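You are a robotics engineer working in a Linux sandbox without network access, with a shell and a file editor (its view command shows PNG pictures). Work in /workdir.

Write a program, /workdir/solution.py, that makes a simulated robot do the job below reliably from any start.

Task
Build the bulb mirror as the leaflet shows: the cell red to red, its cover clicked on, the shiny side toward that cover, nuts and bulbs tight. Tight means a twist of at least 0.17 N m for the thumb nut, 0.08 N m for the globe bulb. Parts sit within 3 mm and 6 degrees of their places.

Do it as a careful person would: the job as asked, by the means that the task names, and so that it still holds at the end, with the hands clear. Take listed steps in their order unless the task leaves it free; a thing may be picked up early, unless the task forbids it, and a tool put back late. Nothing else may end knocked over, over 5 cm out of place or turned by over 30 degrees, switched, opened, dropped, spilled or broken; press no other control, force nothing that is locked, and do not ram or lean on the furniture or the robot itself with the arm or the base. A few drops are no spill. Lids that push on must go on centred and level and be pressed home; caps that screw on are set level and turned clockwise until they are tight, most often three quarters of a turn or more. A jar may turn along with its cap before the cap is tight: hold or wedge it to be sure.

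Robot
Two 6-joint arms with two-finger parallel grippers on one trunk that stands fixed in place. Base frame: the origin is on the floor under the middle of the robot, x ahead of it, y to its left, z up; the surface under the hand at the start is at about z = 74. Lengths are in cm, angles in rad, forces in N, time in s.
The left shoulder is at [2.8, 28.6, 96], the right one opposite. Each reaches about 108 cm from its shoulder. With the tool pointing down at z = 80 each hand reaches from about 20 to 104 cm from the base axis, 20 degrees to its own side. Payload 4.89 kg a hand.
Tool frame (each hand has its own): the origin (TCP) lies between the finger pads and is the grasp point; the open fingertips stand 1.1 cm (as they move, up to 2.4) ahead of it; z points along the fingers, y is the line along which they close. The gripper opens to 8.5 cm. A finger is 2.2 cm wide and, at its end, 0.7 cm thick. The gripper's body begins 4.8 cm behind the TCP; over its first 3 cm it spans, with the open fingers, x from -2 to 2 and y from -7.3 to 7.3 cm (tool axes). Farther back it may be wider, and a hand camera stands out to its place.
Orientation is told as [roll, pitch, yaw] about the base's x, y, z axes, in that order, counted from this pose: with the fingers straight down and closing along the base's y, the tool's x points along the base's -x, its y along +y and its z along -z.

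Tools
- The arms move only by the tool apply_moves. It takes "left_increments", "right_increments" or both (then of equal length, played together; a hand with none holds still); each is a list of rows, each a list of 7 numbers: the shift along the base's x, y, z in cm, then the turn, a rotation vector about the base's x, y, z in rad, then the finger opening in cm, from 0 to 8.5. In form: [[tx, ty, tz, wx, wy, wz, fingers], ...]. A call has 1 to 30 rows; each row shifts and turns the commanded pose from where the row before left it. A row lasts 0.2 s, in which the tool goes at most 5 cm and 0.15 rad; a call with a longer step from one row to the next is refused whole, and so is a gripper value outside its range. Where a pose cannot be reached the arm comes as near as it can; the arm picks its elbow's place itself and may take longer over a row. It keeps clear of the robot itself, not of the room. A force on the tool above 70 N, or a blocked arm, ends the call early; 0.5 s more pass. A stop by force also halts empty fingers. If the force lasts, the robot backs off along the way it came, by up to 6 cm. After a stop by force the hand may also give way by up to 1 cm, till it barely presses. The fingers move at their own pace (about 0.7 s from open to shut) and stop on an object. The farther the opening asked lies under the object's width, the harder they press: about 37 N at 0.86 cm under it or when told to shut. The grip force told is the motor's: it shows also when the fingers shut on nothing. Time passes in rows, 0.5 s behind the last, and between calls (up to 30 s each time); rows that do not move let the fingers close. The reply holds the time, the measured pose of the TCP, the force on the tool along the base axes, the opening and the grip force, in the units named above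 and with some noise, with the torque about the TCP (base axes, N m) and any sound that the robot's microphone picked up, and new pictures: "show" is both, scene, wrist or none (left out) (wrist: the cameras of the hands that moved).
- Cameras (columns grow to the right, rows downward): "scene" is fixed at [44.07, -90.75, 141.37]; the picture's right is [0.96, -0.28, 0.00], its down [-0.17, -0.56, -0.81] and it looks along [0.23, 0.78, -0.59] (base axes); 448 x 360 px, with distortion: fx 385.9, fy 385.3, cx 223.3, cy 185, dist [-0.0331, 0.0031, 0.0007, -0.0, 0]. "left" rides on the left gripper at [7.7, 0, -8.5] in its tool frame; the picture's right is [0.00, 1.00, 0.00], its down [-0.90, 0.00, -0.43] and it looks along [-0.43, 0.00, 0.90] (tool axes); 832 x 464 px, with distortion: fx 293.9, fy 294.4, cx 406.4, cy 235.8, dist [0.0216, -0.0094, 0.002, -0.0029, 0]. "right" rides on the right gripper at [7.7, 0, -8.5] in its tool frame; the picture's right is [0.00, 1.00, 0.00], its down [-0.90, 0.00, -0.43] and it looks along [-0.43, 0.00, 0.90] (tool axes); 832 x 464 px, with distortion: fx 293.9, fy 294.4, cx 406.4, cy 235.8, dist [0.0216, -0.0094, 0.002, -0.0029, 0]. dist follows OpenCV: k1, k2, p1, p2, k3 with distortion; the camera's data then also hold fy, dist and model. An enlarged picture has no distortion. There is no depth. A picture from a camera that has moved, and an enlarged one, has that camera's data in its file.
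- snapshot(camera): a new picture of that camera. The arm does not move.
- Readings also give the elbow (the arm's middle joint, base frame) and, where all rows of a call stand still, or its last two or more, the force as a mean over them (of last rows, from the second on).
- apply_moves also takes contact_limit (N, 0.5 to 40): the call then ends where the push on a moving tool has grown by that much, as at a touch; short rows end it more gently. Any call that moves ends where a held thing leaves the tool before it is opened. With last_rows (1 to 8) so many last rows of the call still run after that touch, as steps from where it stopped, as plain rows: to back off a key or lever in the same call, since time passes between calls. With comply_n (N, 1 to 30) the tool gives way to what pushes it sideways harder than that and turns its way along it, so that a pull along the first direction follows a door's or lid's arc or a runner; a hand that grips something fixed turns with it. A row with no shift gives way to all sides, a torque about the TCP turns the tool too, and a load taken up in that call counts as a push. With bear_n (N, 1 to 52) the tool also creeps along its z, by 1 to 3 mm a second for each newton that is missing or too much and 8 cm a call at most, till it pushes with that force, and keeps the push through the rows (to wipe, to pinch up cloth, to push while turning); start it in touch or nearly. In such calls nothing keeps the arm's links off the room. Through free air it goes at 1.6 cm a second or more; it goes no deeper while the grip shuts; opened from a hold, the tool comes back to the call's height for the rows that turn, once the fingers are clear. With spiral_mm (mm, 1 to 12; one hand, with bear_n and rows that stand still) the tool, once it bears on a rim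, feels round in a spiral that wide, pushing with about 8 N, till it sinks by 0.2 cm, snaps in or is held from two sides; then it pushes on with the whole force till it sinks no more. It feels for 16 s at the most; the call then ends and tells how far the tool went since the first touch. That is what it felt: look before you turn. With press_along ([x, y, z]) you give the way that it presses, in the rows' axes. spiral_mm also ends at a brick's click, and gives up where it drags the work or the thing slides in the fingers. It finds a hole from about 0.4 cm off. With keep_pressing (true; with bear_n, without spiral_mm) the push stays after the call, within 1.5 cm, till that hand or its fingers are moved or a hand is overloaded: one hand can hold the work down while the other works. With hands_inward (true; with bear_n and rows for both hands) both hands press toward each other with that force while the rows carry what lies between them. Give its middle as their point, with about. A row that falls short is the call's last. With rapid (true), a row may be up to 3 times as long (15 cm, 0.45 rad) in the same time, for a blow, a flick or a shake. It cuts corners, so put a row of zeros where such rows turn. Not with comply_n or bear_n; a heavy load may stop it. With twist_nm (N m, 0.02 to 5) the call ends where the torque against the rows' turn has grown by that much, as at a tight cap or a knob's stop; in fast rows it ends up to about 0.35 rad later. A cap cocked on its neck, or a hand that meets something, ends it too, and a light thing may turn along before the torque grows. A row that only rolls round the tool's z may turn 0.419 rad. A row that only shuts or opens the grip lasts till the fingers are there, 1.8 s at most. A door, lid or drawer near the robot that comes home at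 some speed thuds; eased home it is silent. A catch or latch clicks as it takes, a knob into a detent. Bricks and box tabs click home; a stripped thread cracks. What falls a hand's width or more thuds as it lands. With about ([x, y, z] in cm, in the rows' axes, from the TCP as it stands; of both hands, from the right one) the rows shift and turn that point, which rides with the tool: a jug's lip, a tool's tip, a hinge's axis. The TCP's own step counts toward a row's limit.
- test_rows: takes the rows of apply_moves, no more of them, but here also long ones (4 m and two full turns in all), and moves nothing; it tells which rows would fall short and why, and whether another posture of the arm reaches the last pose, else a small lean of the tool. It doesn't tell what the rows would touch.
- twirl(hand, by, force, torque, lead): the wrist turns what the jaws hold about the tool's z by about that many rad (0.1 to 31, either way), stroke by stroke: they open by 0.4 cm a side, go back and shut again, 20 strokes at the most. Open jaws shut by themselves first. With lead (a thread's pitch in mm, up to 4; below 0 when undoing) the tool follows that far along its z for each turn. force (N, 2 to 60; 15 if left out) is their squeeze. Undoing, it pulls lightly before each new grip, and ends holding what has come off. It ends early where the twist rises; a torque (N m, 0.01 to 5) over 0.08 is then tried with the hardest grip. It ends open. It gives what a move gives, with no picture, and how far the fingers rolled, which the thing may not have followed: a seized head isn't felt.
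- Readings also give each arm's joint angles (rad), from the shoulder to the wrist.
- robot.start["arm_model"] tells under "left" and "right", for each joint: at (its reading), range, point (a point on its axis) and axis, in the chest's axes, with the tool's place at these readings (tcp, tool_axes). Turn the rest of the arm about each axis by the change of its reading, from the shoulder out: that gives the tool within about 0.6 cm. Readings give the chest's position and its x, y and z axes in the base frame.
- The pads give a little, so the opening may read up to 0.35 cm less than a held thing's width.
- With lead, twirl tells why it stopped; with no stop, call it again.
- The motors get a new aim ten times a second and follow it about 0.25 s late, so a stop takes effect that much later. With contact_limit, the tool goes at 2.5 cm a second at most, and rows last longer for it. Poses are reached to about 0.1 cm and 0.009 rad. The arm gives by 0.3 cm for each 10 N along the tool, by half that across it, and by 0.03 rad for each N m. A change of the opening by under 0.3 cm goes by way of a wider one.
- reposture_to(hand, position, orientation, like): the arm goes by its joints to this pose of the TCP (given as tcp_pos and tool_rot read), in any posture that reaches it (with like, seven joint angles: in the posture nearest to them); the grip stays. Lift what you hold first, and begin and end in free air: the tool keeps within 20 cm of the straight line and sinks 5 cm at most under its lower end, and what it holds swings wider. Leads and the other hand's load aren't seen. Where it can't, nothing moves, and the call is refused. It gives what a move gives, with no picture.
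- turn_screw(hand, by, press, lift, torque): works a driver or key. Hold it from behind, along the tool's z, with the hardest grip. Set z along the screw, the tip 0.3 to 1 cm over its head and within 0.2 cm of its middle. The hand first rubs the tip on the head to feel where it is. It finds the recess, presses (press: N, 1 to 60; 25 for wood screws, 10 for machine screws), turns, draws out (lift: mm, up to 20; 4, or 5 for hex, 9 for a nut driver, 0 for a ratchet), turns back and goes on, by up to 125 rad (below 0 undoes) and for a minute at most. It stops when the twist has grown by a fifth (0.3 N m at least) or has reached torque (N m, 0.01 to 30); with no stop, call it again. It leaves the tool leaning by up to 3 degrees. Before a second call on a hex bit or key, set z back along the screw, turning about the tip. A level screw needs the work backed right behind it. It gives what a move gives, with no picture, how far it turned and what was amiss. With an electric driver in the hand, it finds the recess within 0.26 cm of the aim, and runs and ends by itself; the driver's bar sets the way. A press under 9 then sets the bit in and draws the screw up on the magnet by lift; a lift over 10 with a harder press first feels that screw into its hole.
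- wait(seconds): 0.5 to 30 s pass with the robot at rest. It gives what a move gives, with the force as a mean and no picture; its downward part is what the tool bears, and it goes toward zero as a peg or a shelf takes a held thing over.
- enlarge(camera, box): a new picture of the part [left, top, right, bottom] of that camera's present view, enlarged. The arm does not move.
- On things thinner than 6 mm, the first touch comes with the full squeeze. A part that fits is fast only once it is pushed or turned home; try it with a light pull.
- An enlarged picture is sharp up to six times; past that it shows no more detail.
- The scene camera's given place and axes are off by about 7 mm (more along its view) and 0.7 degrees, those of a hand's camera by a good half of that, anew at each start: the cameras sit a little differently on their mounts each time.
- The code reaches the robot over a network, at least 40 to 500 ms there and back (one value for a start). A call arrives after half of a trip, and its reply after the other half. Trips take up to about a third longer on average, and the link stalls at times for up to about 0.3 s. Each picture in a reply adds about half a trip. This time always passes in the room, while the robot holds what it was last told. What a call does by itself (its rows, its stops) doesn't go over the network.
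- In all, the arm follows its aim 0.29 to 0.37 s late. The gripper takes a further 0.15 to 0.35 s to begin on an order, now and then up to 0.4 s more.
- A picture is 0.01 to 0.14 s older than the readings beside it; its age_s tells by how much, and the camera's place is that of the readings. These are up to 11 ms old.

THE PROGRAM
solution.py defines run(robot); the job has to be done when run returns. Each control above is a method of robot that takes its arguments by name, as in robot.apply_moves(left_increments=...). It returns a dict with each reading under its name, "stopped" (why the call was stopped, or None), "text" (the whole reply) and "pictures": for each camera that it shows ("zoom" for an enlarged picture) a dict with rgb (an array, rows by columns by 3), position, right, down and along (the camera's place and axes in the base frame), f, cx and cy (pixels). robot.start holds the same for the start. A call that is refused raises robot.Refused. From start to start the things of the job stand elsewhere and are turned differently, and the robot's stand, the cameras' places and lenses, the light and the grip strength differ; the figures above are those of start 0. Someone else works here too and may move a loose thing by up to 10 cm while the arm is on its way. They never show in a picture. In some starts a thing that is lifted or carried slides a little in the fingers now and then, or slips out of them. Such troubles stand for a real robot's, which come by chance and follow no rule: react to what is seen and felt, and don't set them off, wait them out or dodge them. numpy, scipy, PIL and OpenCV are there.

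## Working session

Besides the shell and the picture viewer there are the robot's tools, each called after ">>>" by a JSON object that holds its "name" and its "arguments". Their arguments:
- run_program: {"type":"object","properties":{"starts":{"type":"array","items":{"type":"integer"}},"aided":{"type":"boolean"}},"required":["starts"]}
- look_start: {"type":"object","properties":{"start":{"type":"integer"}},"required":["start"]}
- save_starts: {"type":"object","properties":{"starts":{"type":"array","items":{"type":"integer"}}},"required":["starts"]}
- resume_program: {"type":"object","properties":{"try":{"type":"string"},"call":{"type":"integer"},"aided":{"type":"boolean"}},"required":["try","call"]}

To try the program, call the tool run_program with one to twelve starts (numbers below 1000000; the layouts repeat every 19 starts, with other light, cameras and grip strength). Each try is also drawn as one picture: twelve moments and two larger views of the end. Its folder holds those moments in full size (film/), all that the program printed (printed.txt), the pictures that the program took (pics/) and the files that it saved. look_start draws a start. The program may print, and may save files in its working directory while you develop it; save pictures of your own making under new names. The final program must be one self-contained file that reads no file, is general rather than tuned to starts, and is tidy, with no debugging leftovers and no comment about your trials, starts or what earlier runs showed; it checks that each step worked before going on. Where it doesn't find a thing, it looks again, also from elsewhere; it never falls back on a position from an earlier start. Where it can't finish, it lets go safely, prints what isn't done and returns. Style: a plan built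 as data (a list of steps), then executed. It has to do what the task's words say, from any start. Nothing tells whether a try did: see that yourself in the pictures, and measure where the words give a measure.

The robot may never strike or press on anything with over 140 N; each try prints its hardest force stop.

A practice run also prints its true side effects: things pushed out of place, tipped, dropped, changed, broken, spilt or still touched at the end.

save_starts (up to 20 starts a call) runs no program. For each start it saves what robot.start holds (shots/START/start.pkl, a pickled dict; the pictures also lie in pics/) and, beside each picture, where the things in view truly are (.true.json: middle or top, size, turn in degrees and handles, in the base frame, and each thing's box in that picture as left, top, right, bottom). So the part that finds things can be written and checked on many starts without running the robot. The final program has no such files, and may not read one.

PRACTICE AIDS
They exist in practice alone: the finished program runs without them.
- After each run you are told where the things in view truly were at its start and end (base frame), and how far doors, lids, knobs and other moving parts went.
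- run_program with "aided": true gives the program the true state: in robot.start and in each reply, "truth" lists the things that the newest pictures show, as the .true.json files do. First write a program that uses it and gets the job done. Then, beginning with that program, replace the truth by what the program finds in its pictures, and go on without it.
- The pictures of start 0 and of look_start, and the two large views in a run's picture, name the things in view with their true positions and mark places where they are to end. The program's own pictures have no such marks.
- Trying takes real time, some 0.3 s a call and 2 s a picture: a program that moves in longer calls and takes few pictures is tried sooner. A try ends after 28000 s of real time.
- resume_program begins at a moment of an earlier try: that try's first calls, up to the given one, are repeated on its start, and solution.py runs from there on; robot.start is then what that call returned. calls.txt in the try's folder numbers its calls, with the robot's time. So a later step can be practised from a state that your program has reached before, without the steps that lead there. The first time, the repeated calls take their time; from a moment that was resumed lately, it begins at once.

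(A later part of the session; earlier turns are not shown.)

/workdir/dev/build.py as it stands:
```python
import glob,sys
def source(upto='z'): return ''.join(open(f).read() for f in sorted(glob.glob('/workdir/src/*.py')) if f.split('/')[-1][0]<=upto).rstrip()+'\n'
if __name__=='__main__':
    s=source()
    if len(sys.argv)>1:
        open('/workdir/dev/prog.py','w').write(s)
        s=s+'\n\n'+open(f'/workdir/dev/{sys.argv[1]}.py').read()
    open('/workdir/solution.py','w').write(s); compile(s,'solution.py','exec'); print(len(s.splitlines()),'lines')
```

```bash
cd /workdir; ls runs/028_start82 runs/028_start82/film; ls runs/028_start82/pics | wc -l; ls runs/028_start82/pics | sed -n 60,130p | tr '\n' ' '; cat runs/028_start82/pics/$(ls runs/028_start82/pics | grep json | sed -n 40p) | cut -c1-600; cat dev/mont.py
```

```text
runs/028_start82:
calls.txt
film
film.png
pics
printed.txt
solution.py

runs/028_start82/film:
00_0s.png
01_55s.png
02_106s.png
03_174s.png
04_254s.png
05_358s.png
06_505s.png
07_701s.png
08_966s.png
09_1133s.png
10_1328s.png
11_1554s.png
414
058_zoom.png 062_zoom.json 062_zoom.png 071_zoom.json 071_zoom.png 073_zoom.json 073_zoom.png 076_zoom.json 076_zoom.png 077_zoom.json 077_zoom.png 078_zoom.json 078_zoom.png 095_zoom.json 095_zoom.png 096_zoom.json 096_zoom.png 100_zoom.json 100_zoom.png 102_zoom.json 102_zoom.png 104_zoom.json 104_zoom.png 107_zoom.json 107_zoom.png 115_zoom.json 115_zoom.png 116_zoom.json 116_zoom.png 118_zoom.json 118_zoom.png 119_zoom.json 119_zoom.png 120_zoom.json 120_zoom.png 138_zoom.json 138_zoom.png 140_zoom.json 140_zoom.png 142_zoom.json 142_zoom.png 145_zoom.json 145_zoom.png 147_zoom.json 147_zoom.png 148_zoom.json 148_zoom.png 149_zoom.json 149_zoom.png 150_zoom.json 150_zoom.png 167_zoom.json 167_zoom.png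 169_zoom.json 169_zoom.png 171_zoom.json 171_zoom.png 173_zoom.json 173_zoom.png 174_zoom.json 174_zoom.png 186_zoom.json 186_zoom.png 187_zoom.json 187_zoom.png 189_zoom.json 189_zoom.png 190_zoom.json 190_zoom.png 194_zoom.json 194_zoom.png {"position": [36.34, -11.27, 89.51], "right": [0.9856, 0.1689, 0.0006], "down": [0.0802, -0.4713, 0.8783], "along": [0.1487, -0.8657, -0.4781], "f": 1111.8, "cx": 396.1, "cy": 358.0, "age_s": 0.034}
import cv2,sys,numpy as np
out,cols,w=sys.argv[1],int(sys.argv[2]),int(sys.argv[3])
ims=[]
for f in sys.argv[4:]:
    i=cv2.imread(f); i=cv2.resize(i,(w,int(i.shape[0]*w/i.shape[1])),interpolation=cv2.INTER_AREA)
    cv2.putText(i,'/'.join(f.split('/')[-1:]),(3,14),0,.5,(0,255,255),1); ims.append(i)
h=max(i.shape[0] for i in ims)
ims=[np.pad(i,((0,h-i.shape[0]),(0,0),(0,0))) for i in ims]
while len(ims)%cols: ims.append(np.zeros_like(ims[0]))
cv2.imwrite(out,np.vstack([np.hstack(ims[r:r+cols]) for r in range(0,len(ims),cols)]))
```

View /workdir/runs/028_start82/film.png

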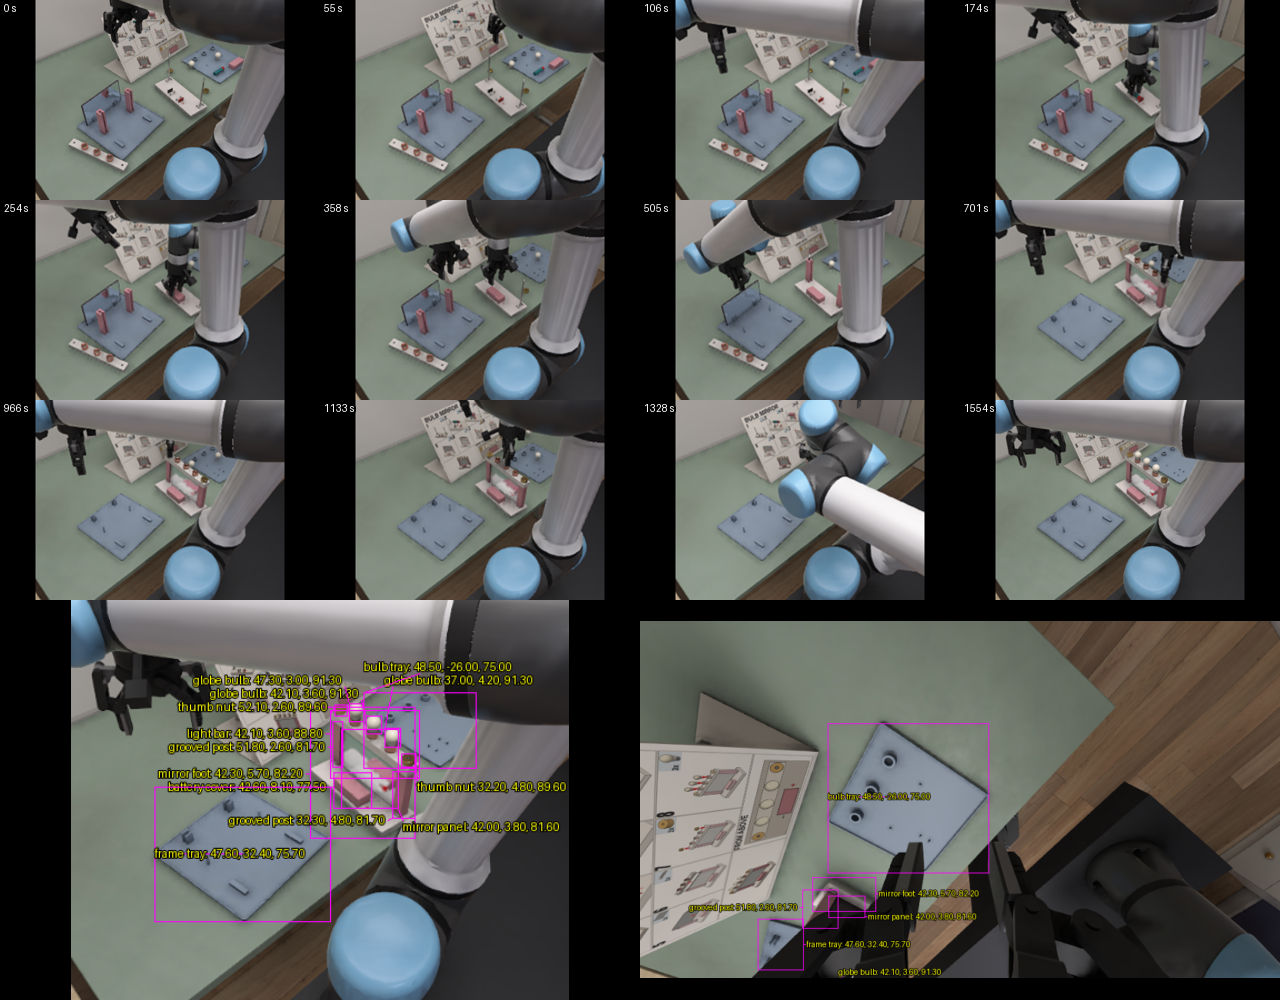

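```bash
cd /workdir; P=runs/028_start82/pics; python dev/mont.py tmp/a.png 4 400 $P/{096,100,107,115,116,118,138,140,142,145,147,148,167,169,171,173}_zoom.png; sed -n 104,170p runs/028_start82/calls.txt | awk '{printf "%s:%s%s ", $1,$2,substr($4,1,1)}'
```

```text
104:238.7a 105:241.2a 106:243.1a 107:245.2a 108:246.7a 109:249.1a 110:250.6a 111:252.9a 112:254.4a 113:260.2a 114:260.5e 115:265.9a 116:266.1e 117:267.3a 118:268.3e 119:271.1a 120:271.4e 121:272.7a 122:273.2e 123:273.6e 124:273.9e 125:274.3e 126:278.2a 127:279.7a 128:286.1a 129:287.7a 130:290.2a 131:292.6a 132:294.1a 133:296.4a 134:297.9a 135:300.2a 136:301.8a 137:304.6a 138:306.1a 139:311.5a 140:311.7e 141:315.8a 142:316.1e 143:317.3a 144:317.7e 145:318.1e 146:318.4e 147:321.4a 148:322.9a 149:329.2a 150:330.5a 151:333.0a 152:334.5a 153:337.4a 154:339.3a 155:341.0a 156:342.7a 157:343.0e 158:343.4e 159:348.6a 160:348.9e 161:349.9e 162:357.8a 163:359.7a 164:359.9e 165:361.5a 166:364.4a 167:366.5a 168:368.4a 169:370.0a 170:374.4a 
```

View /workdir/tmp/a.png

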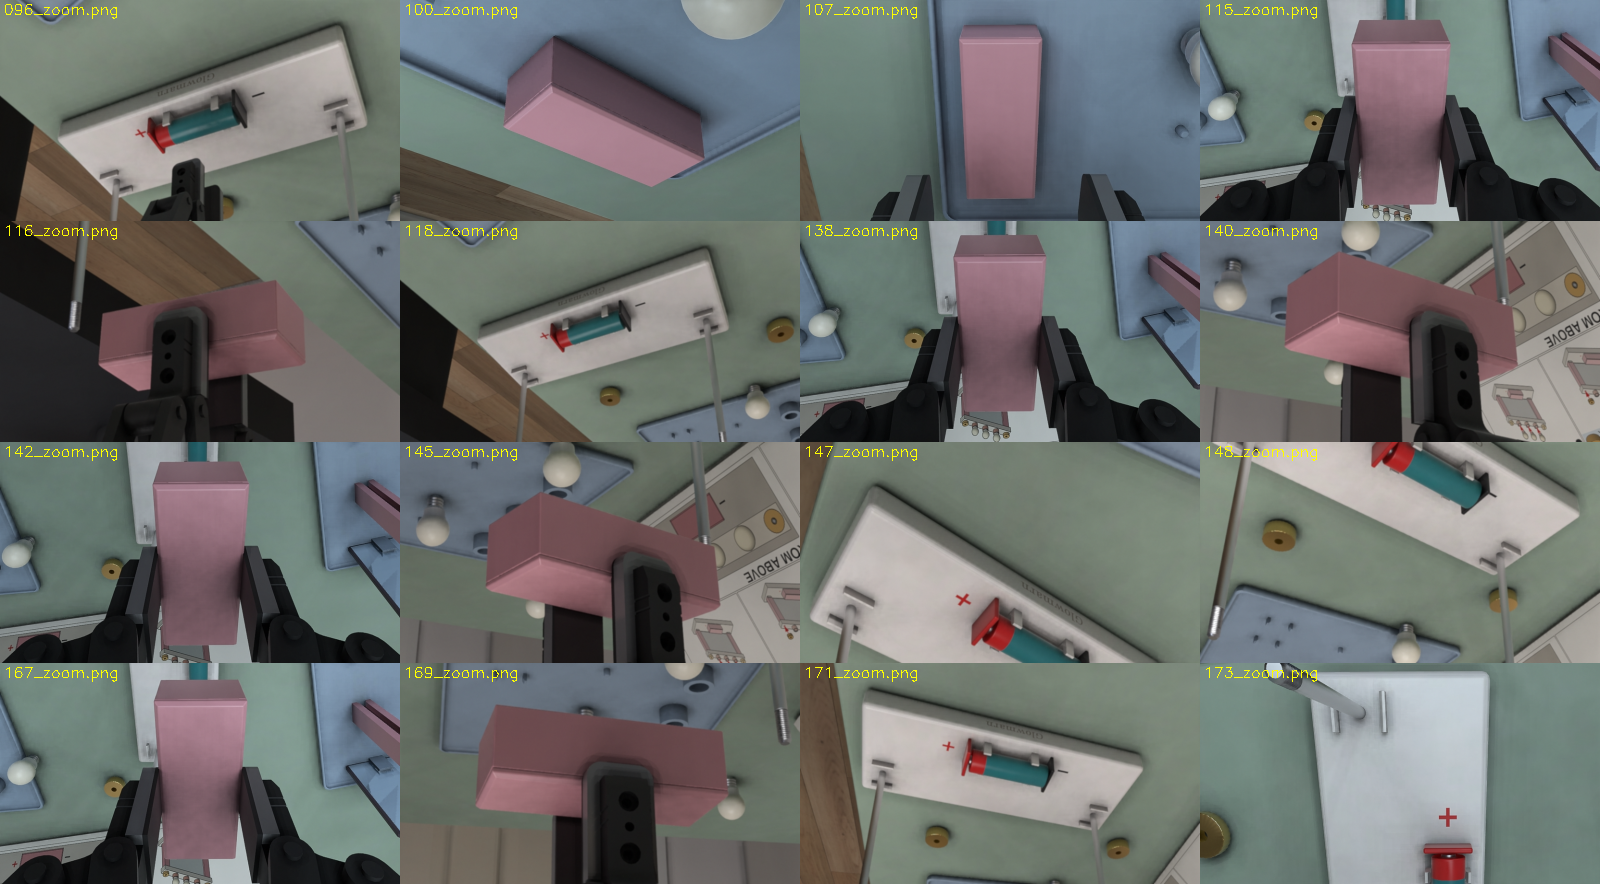

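```bash
cd /workdir; cp solution.py tmp/solution_v23_clean.py; python dev/build.py dbg
```

```text
2349 lines
```

>>> {"name": "run_program", "arguments": {"starts": [82,103,105,106,107,108,109,110,111,112,113,114], "aided": true}}

```text
start 82: the simulator could not run this start; take another

start 103: the program ran to its end; ended at 1388 s after 627 calls; force stops 0; side effects: none; picture: runs/029_start103/film.png
truly, at the start (base frame, cm): mirror foot middle [64.8, 0.3, 82.2], turned -75.0 degrees; grooved post middle [60.5, 39.6, 80.0], turned -174.0 degrees; grooved post middle [62.0, 25.7, 80.0], turned -174.0 degrees; mirror panel middle [68.6, 33.4, 79.9], turned -84.0 degrees; light bar middle [52.4, 16.5, 76.4], turned -90.0 degrees; battery cell middle [51.9, -20.0, 75.4], turned -90.0 degrees; battery cover middle [42.6, -33.0, 75.2], turned -95.0 degrees; thumb nut middle [46.1, -7.2, 74.6], turned -2.0 degrees; thumb nut middle [55.3, -42.4, 74.6], turned 40.0 degrees; globe bulb middle [81.5, -34.4, 75.2], turned -96.0 degrees; globe bulb middle [59.8, -27.1, 76.7], turned 5.0 degrees; globe bulb middle [43.2, -23.8, 76.2], turned -32.0 degrees; bulb tray middle [58.5, -26.0, 75.0], turned -90.0 degrees; frame tray middle [59.4, 32.4, 75.7], turned -84.0 degrees; mirror leaflet middle [86.1, 6.7, 87.3], turned -95.0 degrees
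truly, at the end (base frame, cm): mirror foot middle [64.8, 0.3, 82.2], turned -75.0 degrees; grooved post middle [64.3, 10.3, 81.7], turned -75.0 degrees; grooved post middle [69.3, -8.6, 81.7], turned 103.0 degrees; mirror panel middle [66.9, 0.9, 81.6], turned -75.0 degrees; light bar middle [66.8, 0.8, 88.8], turned -75.0 degrees; battery cell middle [62.5, -0.3, 77.4], turned -75.0 degrees; battery cover middle [62.5, -0.3, 77.5], turned -75.0 degrees; thumb nut middle [69.3, -8.8, 89.6], turned 5.0 degrees; thumb nut middle [64.2, 10.5, 89.6], turned 90.0 degrees; globe bulb middle [65.5, 5.8, 91.3], turned 18.0 degrees; globe bulb middle [66.8, 0.8, 91.3], turned 41.0 degrees; globe bulb middle [68.1, -4.3, 91.3], turned -75.0 degrees; frame tray middle [59.4, 32.4, 75.7], turned -84.0 degrees; bulb tray middle [58.5, -26.0, 75.0], turned -90.0 degrees
calls 627 robot 1388s real 2698s cpu 166s built 12

start 105: the program ran to its end; ended at 1469 s after 635 calls; force stops 0; side effects: none; picture: runs/029_start105/film.png
truly, at the start (base frame, cm): mirror foot middle [55.3, 3.0, 82.2], turned -177.0 degrees; grooved post middle [60.9, 35.5, 80.0], turned -177.0 degrees; grooved post middle [61.6, 21.6, 80.0], turned -177.0 degrees; mirror panel middle [68.7, 28.9, 79.9], turned -87.0 degrees; light bar middle [48.5, 28.8, 76.6], turned 131.0 degrees; battery cell middle [51.9, -20.0, 75.4], turned -90.0 degrees; battery cover middle [60.4, -8.7, 75.2], turned -63.0 degrees; thumb nut middle [78.1, -28.3, 74.6], turned 168.0 degrees; thumb nut middle [43.3, -13.7, 74.6], turned -65.0 degrees; globe bulb middle [74.7, -20.0, 76.2], turned 108.0 degrees; globe bulb middle [52.2, -10.6, 76.2], turned 54.0 degrees; globe bulb middle [50.3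, -38.9, 76.2], turned 98.0 degrees; frame tray middle [59.5, 28.4, 75.7], turned -87.0 degrees; bulb tray middle [58.5, -26.0, 75.0], turned -90.0 degrees; mirror leaflet middle [84.6, 5.5, 87.3], turned -89.0 degrees
truly, at the end (base frame, cm): mirror foot middle [55.3, 2.9, 82.2], turned -177.0 degrees; grooved post middle [65.2, 1.3, 81.7], turned -177.0 degrees; grooved post middle [45.6, 0.4, 81.7], turned 3.0 degrees; mirror panel middle [55.4, 0.8, 81.6], turned -177.0 degrees; light bar middle [55.4, 0.8, 88.8], turned -177.0 degrees; battery cell middle [55.2, 5.3, 77.3], turned -177.0 degrees; battery cover middle [55.2, 5.3, 77.5], turned 3.0 degrees; thumb nut middle [65.4, 1.4, 89.6], turned 163.0 degrees; thumb nut middle [45.4, 0.4, 89.6], turned -68.0 degrees; globe bulb middle [50.2, 0.6, 91.3], turned 128.0 degrees; globe bulb middle [55.4, 0.8, 91.3], turned 62.0 degrees; globe bulb middle [60.6, 1.1, 91.3], turned 151.0 degrees; frame tray middle [59.5, 28.4, 75.7], turned -87.0 degrees; bulb tray middle [58.5, -26.0, 75.0], turned -90.0 degrees
calls 635 robot 1469s real 2789s cpu 161s built 12

start 106: the program ran to its end; ended at 1430 s after 682 calls; force stops 0; side effects: none; picture: runs/029_start106/film.png
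truly, at the start (base frame, cm): mirror foot middle [56.2, 1.1, 82.2], turned -92.0 degrees; grooved post middle [52.6, 38.8, 80.0], turned -166.0 degrees; grooved post middle [56.1, 25.3, 80.0], turned -166.0 degrees; mirror panel middle [61.5, 33.9, 79.9], turned -76.0 degrees; light bar middle [43.6, 24.7, 76.7], turned -36.0 degrees; battery cell middle [47.0, -19.0, 75.4], turned -90.0 degrees; battery cover middle [53.5, -32.1, 75.7], turned 5.0 degrees; thumb nut middle [37.6, -13.6, 74.6], turned 153.0 degrees; thumb nut middle [42.9, -22.8, 75.2], turned -179.0 degrees; globe bulb middle [40.4, -7.1, 76.2], turned 134.0 degrees; globe bulb middle [66.1, 7.4, 76.2], turned 92.0 degrees; globe bulb middle [56.1, -26.9, 76.7], turned 156.0 degrees; frame tray middle [52.6, 31.6, 75.7], turned -76.0 degrees; bulb tray middle [53.7, -25.0, 75.0], turned -90.0 degrees; mirror leaflet middle [79.9, -6.4, 87.3], turned -89.0 degrees
truly, at the end (base frame, cm): mirror foot middle [56.3, 1.3, 82.2], turned -91.0 degrees; grooved post middle [58.5, 11.1, 81.7], turned -91.0 degrees; grooved post middle [58.1, -8.6, 81.7], turned 89.0 degrees; mirror panel middle [58.3, 1.3, 81.6], turned -91.0 degrees; light bar middle [58.3, 1.2, 88.8], turned -91.0 degrees; battery cell middle [53.9, 1.3, 77.4], turned -91.0 degrees; battery cover middle [53.9, 1.3, 77.5], turned 89.0 degrees; thumb nut middle [58.5, 11.3, 89.6], turned 154.0 degrees; thumb nut middle [58.1, -8.7, 89.6], turned 172.0 degrees; globe bulb middle [58.2, -4.0, 91.3], turned 168.0 degrees; globe bulb middle [58.3, 1.2, 91.3], turned 81.0 degrees; globe bulb middle [58.4, 6.4, 91.3], turned -141.0 degrees; frame tray middle [52.7, 31.6, 75.7], turned -76.0 degrees; bulb tray middle [53.8, -25.0, 75.0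], turned -90.0 degrees
calls 682 robot 1430s real 2852s cpu 160s built 12

start 107: the program ran to its end; ended at 1703 s after 690 calls; force stops 0; side effects: none; picture: runs/029_start107/film.png
truly, at the start (base frame, cm): mirror foot middle [51.1, -1.9, 82.2], turned 32.0 degrees; grooved post middle [57.0, 32.5, 80.0], turned 178.0 degrees; grooved post middle [56.5, 18.5, 80.0], turned 178.0 degrees; mirror panel middle [64.1, 25.2, 79.9], turned -92.0 degrees; light bar middle [48.5, 25.8, 76.9], turned -92.0 degrees; battery cell middle [46.9, -25.0, 75.4], turned -90.0 degrees; battery cover middle [42.0, -47.8, 75.2], turned -173.0 degrees; thumb nut middle [55.8, -47.4, 74.6], turned -88.0 degrees; thumb nut middle [38.2, -32.7, 74.6], turned 34.0 degrees; globe bulb middle [38.1, -25.1, 76.2], turned 77.0 degrees; globe bulb middle [63.9, -33.2, 76.7], turned 144.0 degrees; globe bulb middle [54.1, -29.8, 76.7], turned 146.0 degrees; bulb tray middle [53.5, -31.0, 75.0], turned -90.0 degrees; frame tray middle [54.9, 25.5, 75.7], turned -92.0 degrees; mirror leaflet middle [80.9, -11.3, 87.3], turned -101.0 degrees
truly, at the end (base frame, cm): mirror foot middle [51.1, -2.0, 82.2], turned 31.0 degrees; grooved post middle [41.8, -5.4, 81.7], turned 31.0 degrees; grooved post middle [58.5, 4.8, 81.7], turned -149.0 degrees; mirror panel middle [50.1, -0.3, 81.6], turned 32.0 degrees; light bar middle [50.2, -0.3, 88.8], turned -149.0 degrees; battery cell middle [52.4, -4.1, 77.3], turned 31.0 degrees; battery cover middle [52.4, -4.1, 77.5], turned -149.0 degrees; thumb nut middle [41.5, -5.5, 89.6], turned -67.0 degrees; thumb nut middle [58.6, 4.9, 89.6], turned 52.0 degrees; globe bulb middle [50.2, -0.3, 91.3], turned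 97.0 degrees; globe bulb middle [45.7, -3.0, 91.3], turned 180.0 degrees; globe bulb middle [54.6, 2.4, 91.3], turned -176.0 degrees; bulb tray middle [53.5, -31.0, 75.0], turned -90.0 degrees; frame tray middle [54.9, 25.5, 75.7], turned -92.0 degrees
[56] At the cell, red end to the red plate: the cell is not in the fingers any more.
calls 690 robot 1702s real 3095s cpu 175s built 12

start 108: the simulator could not run this start; take another

start 109: the program ran to its end; ended at 1499 s after 679 calls; force stops 0; side effects: none; picture: runs/029_start109/film.png
truly, at the start (base frame, cm): mirror foot middle [55.5, -8.0, 82.2], turned -90.0 degrees; grooved post middle [57.7, 29.3, 80.0], turned 178.0 degrees; grooved post middle [57.1, 15.3, 80.0], turned 178.0 degrees; mirror panel middle [64.8, 22.0, 79.9], turned -92.0 degrees; light bar middle [42.6, 6.5, 76.0], turned -72.0 degrees; battery cell middle [46.9, -30.0, 75.4], turned -90.0 degrees; battery cover middle [52.8, -41.6, 75.7], turned 116.0 degrees; thumb nut middle [65.9, -49.0, 74.9], turned 151.0 degrees; thumb nut middle [46.4, -15.9, 74.6], turned -43.0 degrees; globe bulb middle [65.9, -5.4, 76.2], turned 116.0 degrees; globe bulb middle [51.5, -50.7, 76.2], turned 20.0 degrees; globe bulb middle [68.7, -37.1, 76.2], turned 98.0 degrees; frame tray middle [55.6, 22.4, 75.7], turned -92.0 degrees; bulb tray middle [53.5, -36.0, 75.0], turned -90.0 degrees; mirror leaflet middle [80.7, -3.6, 87.3], turned -89.0 degrees
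truly, at the end (base frame, cm): mirror foot middle [55.4, -8.1, 82.2], turned -91.0 degrees; grooved post middle [57.5, 1.7, 81.7], turned -91.0 degrees; grooved post middle [57.2, -17.9, 81.7], turned 89.0 degrees; mirror panel middle [57.4, -8.0, 81.6], turned -91.0 degrees; light bar middle [57.4, -8.1, 88.8], turned -91.0 degrees; battery cell middle [53.0, -8.0, 77.3], turned -91.0 degrees; battery cover middle [53.0, -8.0, 77.5], turned -91.0 degrees; thumb nut middle [57.5, 1.9, 89.6], turned 156.0 degrees; thumb nut middle [57.2, -18.1, 89.6], turned -39.0 degrees; globe bulb middle [57.4, -8.1, 91.3], turned 120.0 degrees; globe bulb middle [57.5, -2.9, 91.3], turned 113.0 degrees; globe bulb middle [57.3, -13.3, 91.3], turned 175.0 degrees; bulb tray middle [53.5, -36.0, 75.0], turned -90.0 degrees; frame tray middle [55.5, 22.4, 75.7], turned -92.0 degrees
[82] At the cover: the cover is not where it was.
[90] The cover is looked for anew.
[119] The cover cannot go in as it lies; it is set down elsewhere first.
calls 679 robot 1499s real 2893s cpu 198s built 12

start 110: the program ran to its end; ended at 1598 s after 657 calls; force stops 0; side effects: none; picture: runs/029_start110/film.png
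truly, at the start (base frame, cm): mirror foot middle [49.5, -6.2, 82.2], turned -174.0 degrees; grooved post middle [49.0, 27.6, 80.0], turned -163.0 degrees; grooved post middle [53.1, 14.2, 80.0], turned -163.0 degrees; mirror panel middle [58.1, 23.1, 79.9], turned -73.0 degrees; light bar middle [40.8, 12.8, 76.4], turned -83.0 degrees; battery cell middle [41.9, -30.0, 75.4], turned -90.0 degrees; battery cover middle [56.0, -43.6, 75.7], turned -87.0 degrees; thumb nut middle [36.9, -19.3, 74.6], turned 127.0 degrees; thumb nut middle [64.2, -52.0, 74.6], turned 120.0 degrees; globe bulb middle [47.7, -18.0, 76.2], turned -133.0 degrees; globe bulb middle [65.4, -38.2, 76.2], turned 91.0 degrees; globe bulb middle [34.4, -30.4, 76.2], turned -58.0 degrees; bulb tray middle [48.5, -36.0, 75.0], turned -90.0 degrees; frame tray middle [49.3, 20.4, 75.7], turned -73.0 degrees; mirror leaflet middle [76.0, -8.0, 87.3], turned -90.0 degrees
truly, at the end (base frame, cm): mirror foot middle [49.4, -6.1, 82.2], turned -175.0 degrees; grooved post middle [59.4, -7.2, 81.7], turned -174.0 degrees; grooved post middle [39.9, -9.0, 81.7], turned 5.0 degrees; mirror panel middle [49.7, -8.1, 81.6], turned -174.0 degrees; light bar middle [49.7, -8.1, 88.8], turned -175.0 degrees; battery cell middle [49.2, -3.8, 77.3], turned -175.0 degrees; battery cover middle [49.2, -3.8, 77.5], turned 5.0 degrees; thumb nut middle [39.6, -9.1, 89.6], turned 96.0 degrees; thumb nut middle [59.5, -7.2, 89.6], turned 147.0 degrees; globe bulb middle [49.7, -8.1, 91.3], turned -121.0 degrees; globe bulb middle [54.8, -7.6, 91.3], turned 133.0 degrees; globe bulb middle [44.5, -8.6, 91.3], turned -16.0 degrees; bulb tray middle [48.5, -36.0, 75.0], turned -90.0 degrees; frame tray middle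 [49.3, 20.4, 75.7], turned -73.0 degrees
calls 657 robot 1597s real 2980s cpu 161s built 12

start 111: the program ran to its end; ended at 1476 s after 696 calls; force stops 0; side effects: none; picture: runs/029_start111/film.png
truly, at the start (base frame, cm): mirror foot middle [59.1, 9.1, 82.2], turned 55.0 degrees; grooved post middle [55.9, 44.1, 80.0], turned 172.0 degrees; grooved post middle [54.1, 30.2, 80.0], turned 172.0 degrees; mirror panel middle [62.3, 36.2, 79.9], turned -98.0 degrees; light bar middle [38.7, 41.2, 75.6], turned -103.0 degrees; battery cell middle [47.4, -13.6, 75.4], turned -88.0 degrees; battery cover middle [47.6, -25.1, 75.7], turned -88.0 degrees; thumb nut middle [50.4, -34.0, 74.6], turned 118.0 degrees; thumb nut middle [64.8, -10.5, 75.2], turned -25.0 degrees; globe bulb middle [42.3, 11.1, 76.2], turned 31.0 degrees; globe bulb middle [73.7, -19.7, 76.2], turned -10.0 degrees; frame tray middle [53.2, 37.4, 75.7], turned -98.0 degrees; bulb tray middle [54.3, -19.4, 75.0], turned -88.0 degrees; mirror leaflet middle [81.0, 7.0, 87.3], turned -90.0 degrees
truly, at the end (base frame, cm): mirror foot middle [59.0, 9.0, 82.2], turned 55.0 degrees; grooved post middle [51.9, 2.2, 81.7], turned 55.0 degrees; grooved post middle [63.0, 18.2, 81.7], turned -125.0 degrees; mirror panel middle [57.5, 10.2, 81.6], turned 55.0 degrees; light bar middle [57.5, 10.1, 88.8], turned -125.0 degrees; battery cover middle [61.0, 7.6, 77.5], turned -125.0 degrees; thumb nut middle [51.7, 2.0, 89.6], turned 104.0 degrees; thumb nut middle [63.1, 18.4, 89.6], turned -31.0 degrees; globe bulb middle [54.5, 5.9, 91.3], turned 1.0 degrees; globe bulb middle [57.5, 10.1, 91.3], turned 46.0 degrees; globe bulb middle [60.4, 14.4, 91.3],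 turned 19.0 degrees; frame tray middle [53.2, 37.4, 75.7], turned -98.0 degrees; bulb tray middle [54.3, -19.4, 75.0], turned -88.0 degrees
[524] At the second bulb: the bulb is not where it was.
[602] The bulb is looked for anew.
calls 696 robot 1476s real 2883s cpu 182s built 12

start 112: the simulator could not run this start; take another

start 113: the program ran to its end; ended at 1454 s after 668 calls; force stops 0; side effects: none; picture: runs/029_start113/film.png
truly, at the start (base frame, cm): mirror foot middle [64.6, -7.3, 82.2], turned -82.0 degrees; grooved post middle [67.5, 29.9, 80.0], turned 178.0 degrees; grooved post middle [67.1, 15.9, 80.0], turned 178.0 degrees; mirror panel middle [74.7, 22.7, 79.9], turned -92.0 degrees; light bar middle [62.3, 26.9, 76.6], turned 92.0 degrees; battery cell middle [58.7, -28.7, 75.4], turned -95.0 degrees; battery cover middle [47.9, -33.6, 75.2], turned -98.0 degrees; thumb nut middle [54.3, -15.6, 74.6], turned 37.0 degrees; thumb nut middle [57.0, -47.8, 74.9], turned 167.0 degrees; globe bulb middle [53.7, -8.0, 76.2], turned 115.0 degrees; globe bulb middle [48.2, -7.4, 76.2], turned -85.0 degrees; globe bulb middle [75.4, -10.4, 76.2], turned 1.0 degrees; frame tray middle [65.5, 22.9, 75.7], turned -92.0 degrees; bulb tray middle [64.7, -35.3, 75.0], turned -95.0 degrees
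truly, at the end (base frame, cm): mirror foot middle [64.6, -7.2, 82.2], turned -82.0 degrees; grooved post middle [65.1, 2.8, 81.7], turned -82.0 degrees; grooved post middle [68.0, -16.7, 81.7], turned 98.0 degrees; mirror panel middle [66.6, -6.9, 81.6], turned -81.0 degrees; light bar middle [66.5, -6.9, 88.8], turned 98.0 degrees; battery cover middle [62.2, -7.6, 77.5], turned -82.0 degrees; thumb nut middle [68.0, -16.8, 89.6], turned 40.0 degrees; thumb nut middle [65.1, 2.9, 89.6], turned -164.0 degrees; globe bulb middle [67.2, -12.1, 91.3], turned 135.0 degrees; globe bulb middle [65.7, -1.8, 91.3], turned -93.0 degrees; globe bulb middle [66.5, -6.9, 91.3], turned 14.0 degrees; bulb tray middle [64.8, -35.3, 75.0], turned -96.0 degrees; frame tray middle [65.5, 22.9, 75.7], turned -92.0 degrees
[581] At the third bulb: the bulb is not where it was.
[583] The bulb is looked for anew.
calls 668 robot 1454s real 2889s cpu 195s built 12

start 114: the program ran to its end; ended at 1418 s after 637 calls; force stops 0; side effects: none; picture: runs/029_start114/film.png
truly, at the start (base frame, cm): mirror foot middle [78.2, -7.2, 82.2], turned -81.0 degrees; grooved post middle [70.4, 29.6, 80.0], turned 176.0 degrees; grooved post middle [69.4, 15.6, 80.0], turned 176.0 degrees; mirror panel middle [77.3, 22.0, 79.9], turned -94.0 degrees; light bar middle [73.8, 38.4, 76.0], turned 7.0 degrees; battery cell middle [61.9, -30.0, 75.4], turned -90.0 degrees; battery cover middle [67.3, -42.9, 75.7], turned 64.0 degrees; thumb nut middle [83.5, -23.7, 74.6], turned -27.0 degrees; thumb nut middle [53.7, -39.6, 74.6], turned -7.0 degrees; globe bulb middle [62.1, -3.0, 76.2], turned -156.0 degrees; globe bulb middle [63.2, -15.2, 76.2], turned -21.0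 degrees; globe bulb middle [78.5, -54.1, 76.2], turned 57.0 degrees; frame tray middle [68.1, 22.7, 75.7], turned -94.0 degrees; bulb tray middle [68.5, -36.0, 75.0], turned -90.0 degrees
truly, at the end (base frame, cm): mirror foot middle [78.3, -7.3, 82.2], turned -82.0 degrees; grooved post middle [79.1, 2.8, 81.7], turned -82.0 degrees; grooved post middle [81.6, -16.6, 81.7], turned 96.0 degrees; mirror panel middle [80.4, -6.9, 81.6], turned -83.0 degrees; light bar middle [80.4, -7.1, 88.8], turned -82.0 degrees; battery cell middle [75.9, -7.6, 77.3], turned -83.0 degrees; battery cover middle [75.9, -7.6, 77.5], turned 98.0 degrees; thumb nut middle [81.6, -16.9, 89.6], turned -48.0 degrees; thumb nut middle [79.0, 2.9, 89.6], turned 28.0 degrees; globe bulb middle [80.4, -7.1, 91.3], turned -159.0 degrees; globe bulb middle [81.1, -12.2, 91.3], turned 37.0 degrees; globe bulb middle [79.7, -1.9, 91.3], turned 142.0 degrees; bulb tray middle [68.5, -36.0, 75.0], turned -90.0 degrees; frame tray middle [68.0, 22.7, 75.7], turned -94.0 degrees
calls 637 robot 1418s real 2795s cpu 169s built 12
```

```bash
cd /workdir; for r in 028_start84 029_start82 029_start108 029_start112; do echo "== $r"; ls runs/$r 2>&1 | tr '\n' ' '; [ -f runs/$r/log.txt ] && { wc -l < runs/$r/log.txt; grep -c "### Done" runs/$r/log.txt; tail -3 runs/$r/log.txt | cut -c1-200; }; done; free -m | head -2
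```

```text
== 028_start84
pics printed.txt solution.py == 029_start82
dump log.txt pics printed.txt solution.py 143
1
  FIT40 foot 2v e0.93(255) c0.88 moved 0.03/0.0 at [42.54  5.67 82.18] yaw 174.1 tilt 0.0 TRUE d[-0.04  0.03  0.02] yaw 174.0 tilt 0 measure_seated>follow_foot>fit
  FIT41 cell 2v e0.96(102) c0.97 moved 0.06/0.2 at [42.84  8.06 77.36] yaw -6.0 tilt 90.2 TRUE d[-0.04 -0.06 -0.06] yaw 174.0 tilt 11 measure_seated>fit
### Done: the cell, red end to the red plate.
== 029_start108
dump log.txt pics printed.txt solution.py 86
0
  FIT24 bulb 8v e0.78(51) c0.93 moved 0.04/0.5 at [ 43.3  -23.84  76.19] yaw 0.2 tilt 4.2 TRUE d[-0.   -0.06  0.01] yaw -171.0 tilt 0 first_look>refine>fit
  FIT25 bulb 8v e0.78(51) c0.93 moved 0.04/0.7 at [ 43.3  -23.84  76.19] yaw 0.3 tilt 4.2 TRUE d[-0.   -0.06  0.01] yaw -171.0 tilt 0 first_look>refine>fit
  FIT26 nut 8v e0.89(75) c0.99 moved 0.06/0.5 at [ 80.92 -29.39  74.47] yaw -0.1 tilt 2.7 TRUE d[-0.02 -0.01  0.13] yaw -132.0 tilt 0 first_look>refine>fit
== 029_start112
dump log.txt pics printed.txt solution.py 110
0
56 t141 r 3r  [48.15, -30.7, 80.29] e0.11/0.004 F[-0.2, 0.4, -0.1] M[-0.04, -0.01, -0.04] w1.82/38.9 j-1.613 fetch>lift  
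57 t148 r 24r  [53.42, -13.33, 95.91] e0.15/0.003 F[-0.4, -0.7, -1.0] M[0.02, -0.01, -0.01] w1.82/38.7 j0.351 reaches>travel>follow  
58 r enlarge [326, 213, 465, 402] insert>measure_load>look
               total        used        free      shared  buff/cache   available
Mem:            3984         323        3717          13         136        3661
```

```bash
cd /workdir; ls; ls src tmp | head -80; cat dev/build.py
```

```text
dev
pics
runs
shots
solution.py
src
start0
tmp
src:
_head.py
a_geometry.py
b_models.py
c_kit.py
d_vision.py
e_scene.py
f_arms.py
g_planning.py
h_builder.py

tmp:
a.png
a.txt
b.txt
c1.txt
c2.txt
cal5.pkl
cal5b.pkl
cur.py
d.png
d_bar.png
d_bulb.png
d_cell.png
d_cover.png
d_nut.png
d_panel.png
d_post.png
e.py
e1.py
e2.py
e3.py
f0.txt
f1.txt
f2.txt
fa.txt
fake0.txt
fake2.txt
fake6.txt
fb.txt
full0.pkl
full1.pkl
full12.pkl
full13.pkl
full14.pkl
full15.pkl
full18.pkl
full3.pkl
full6.pkl
full7.pkl
full8.pkl
full9.pkl
m1.png
m2.png
m3.png
noway.pkl
o.png
o1
o1.txt
o2
p.png
p1.txt
prep0.pkl
prep1.pkl
prep12.pkl
prep13.pkl
prep14.pkl
prep15.pkl
prep18.pkl
prep3.pkl
prep6.pkl
prep7.pkl
prep8.pkl
prep9.pkl
s0.png
s1.png
s12.png
s13.png
s14.png
s15.png
import glob,sys
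def source(upto='z'): return ''.join(open(f).read() for f in sorted(glob.glob('/workdir/src/*.py')) if f.split('/')[-1][0]<=upto).rstrip()+'\n'
if __name__=='__main__':
    s=source()
    if len(sys.argv)>1:
        open('/workdir/dev/prog.py','w').write(s)
        s=s+'\n\n'+open(f'/workdir/dev/{sys.argv[1]}.py').read()
    open('/workdir/solution.py','w').write(s); compile(s,'solution.py','exec'); print(len(s.splitlines()),'lines')
```

```bash
cd /workdir; python dev/build.py; cmp solution.py tmp/solution_v23_clean.py && echo same; wc -l src/*.py; free -m; nproc; ls runs | tail -5
```

```text
2249 lines
same
    15 src/_head.py
    86 src/a_geometry.py
   320 src/b_models.py
   135 src/c_kit.py
   411 src/d_vision.py
   140 src/e_scene.py
   254 src/f_arms.py
   172 src/g_planning.py
   716 src/h_builder.py
  2249 total
               total        used        free      shared  buff/cache   available
Mem:            3984         342        3694          13         143        3642
Swap:              0           0           0
2
029_start111
029_start112
029_start113
029_start114
029_start82
```

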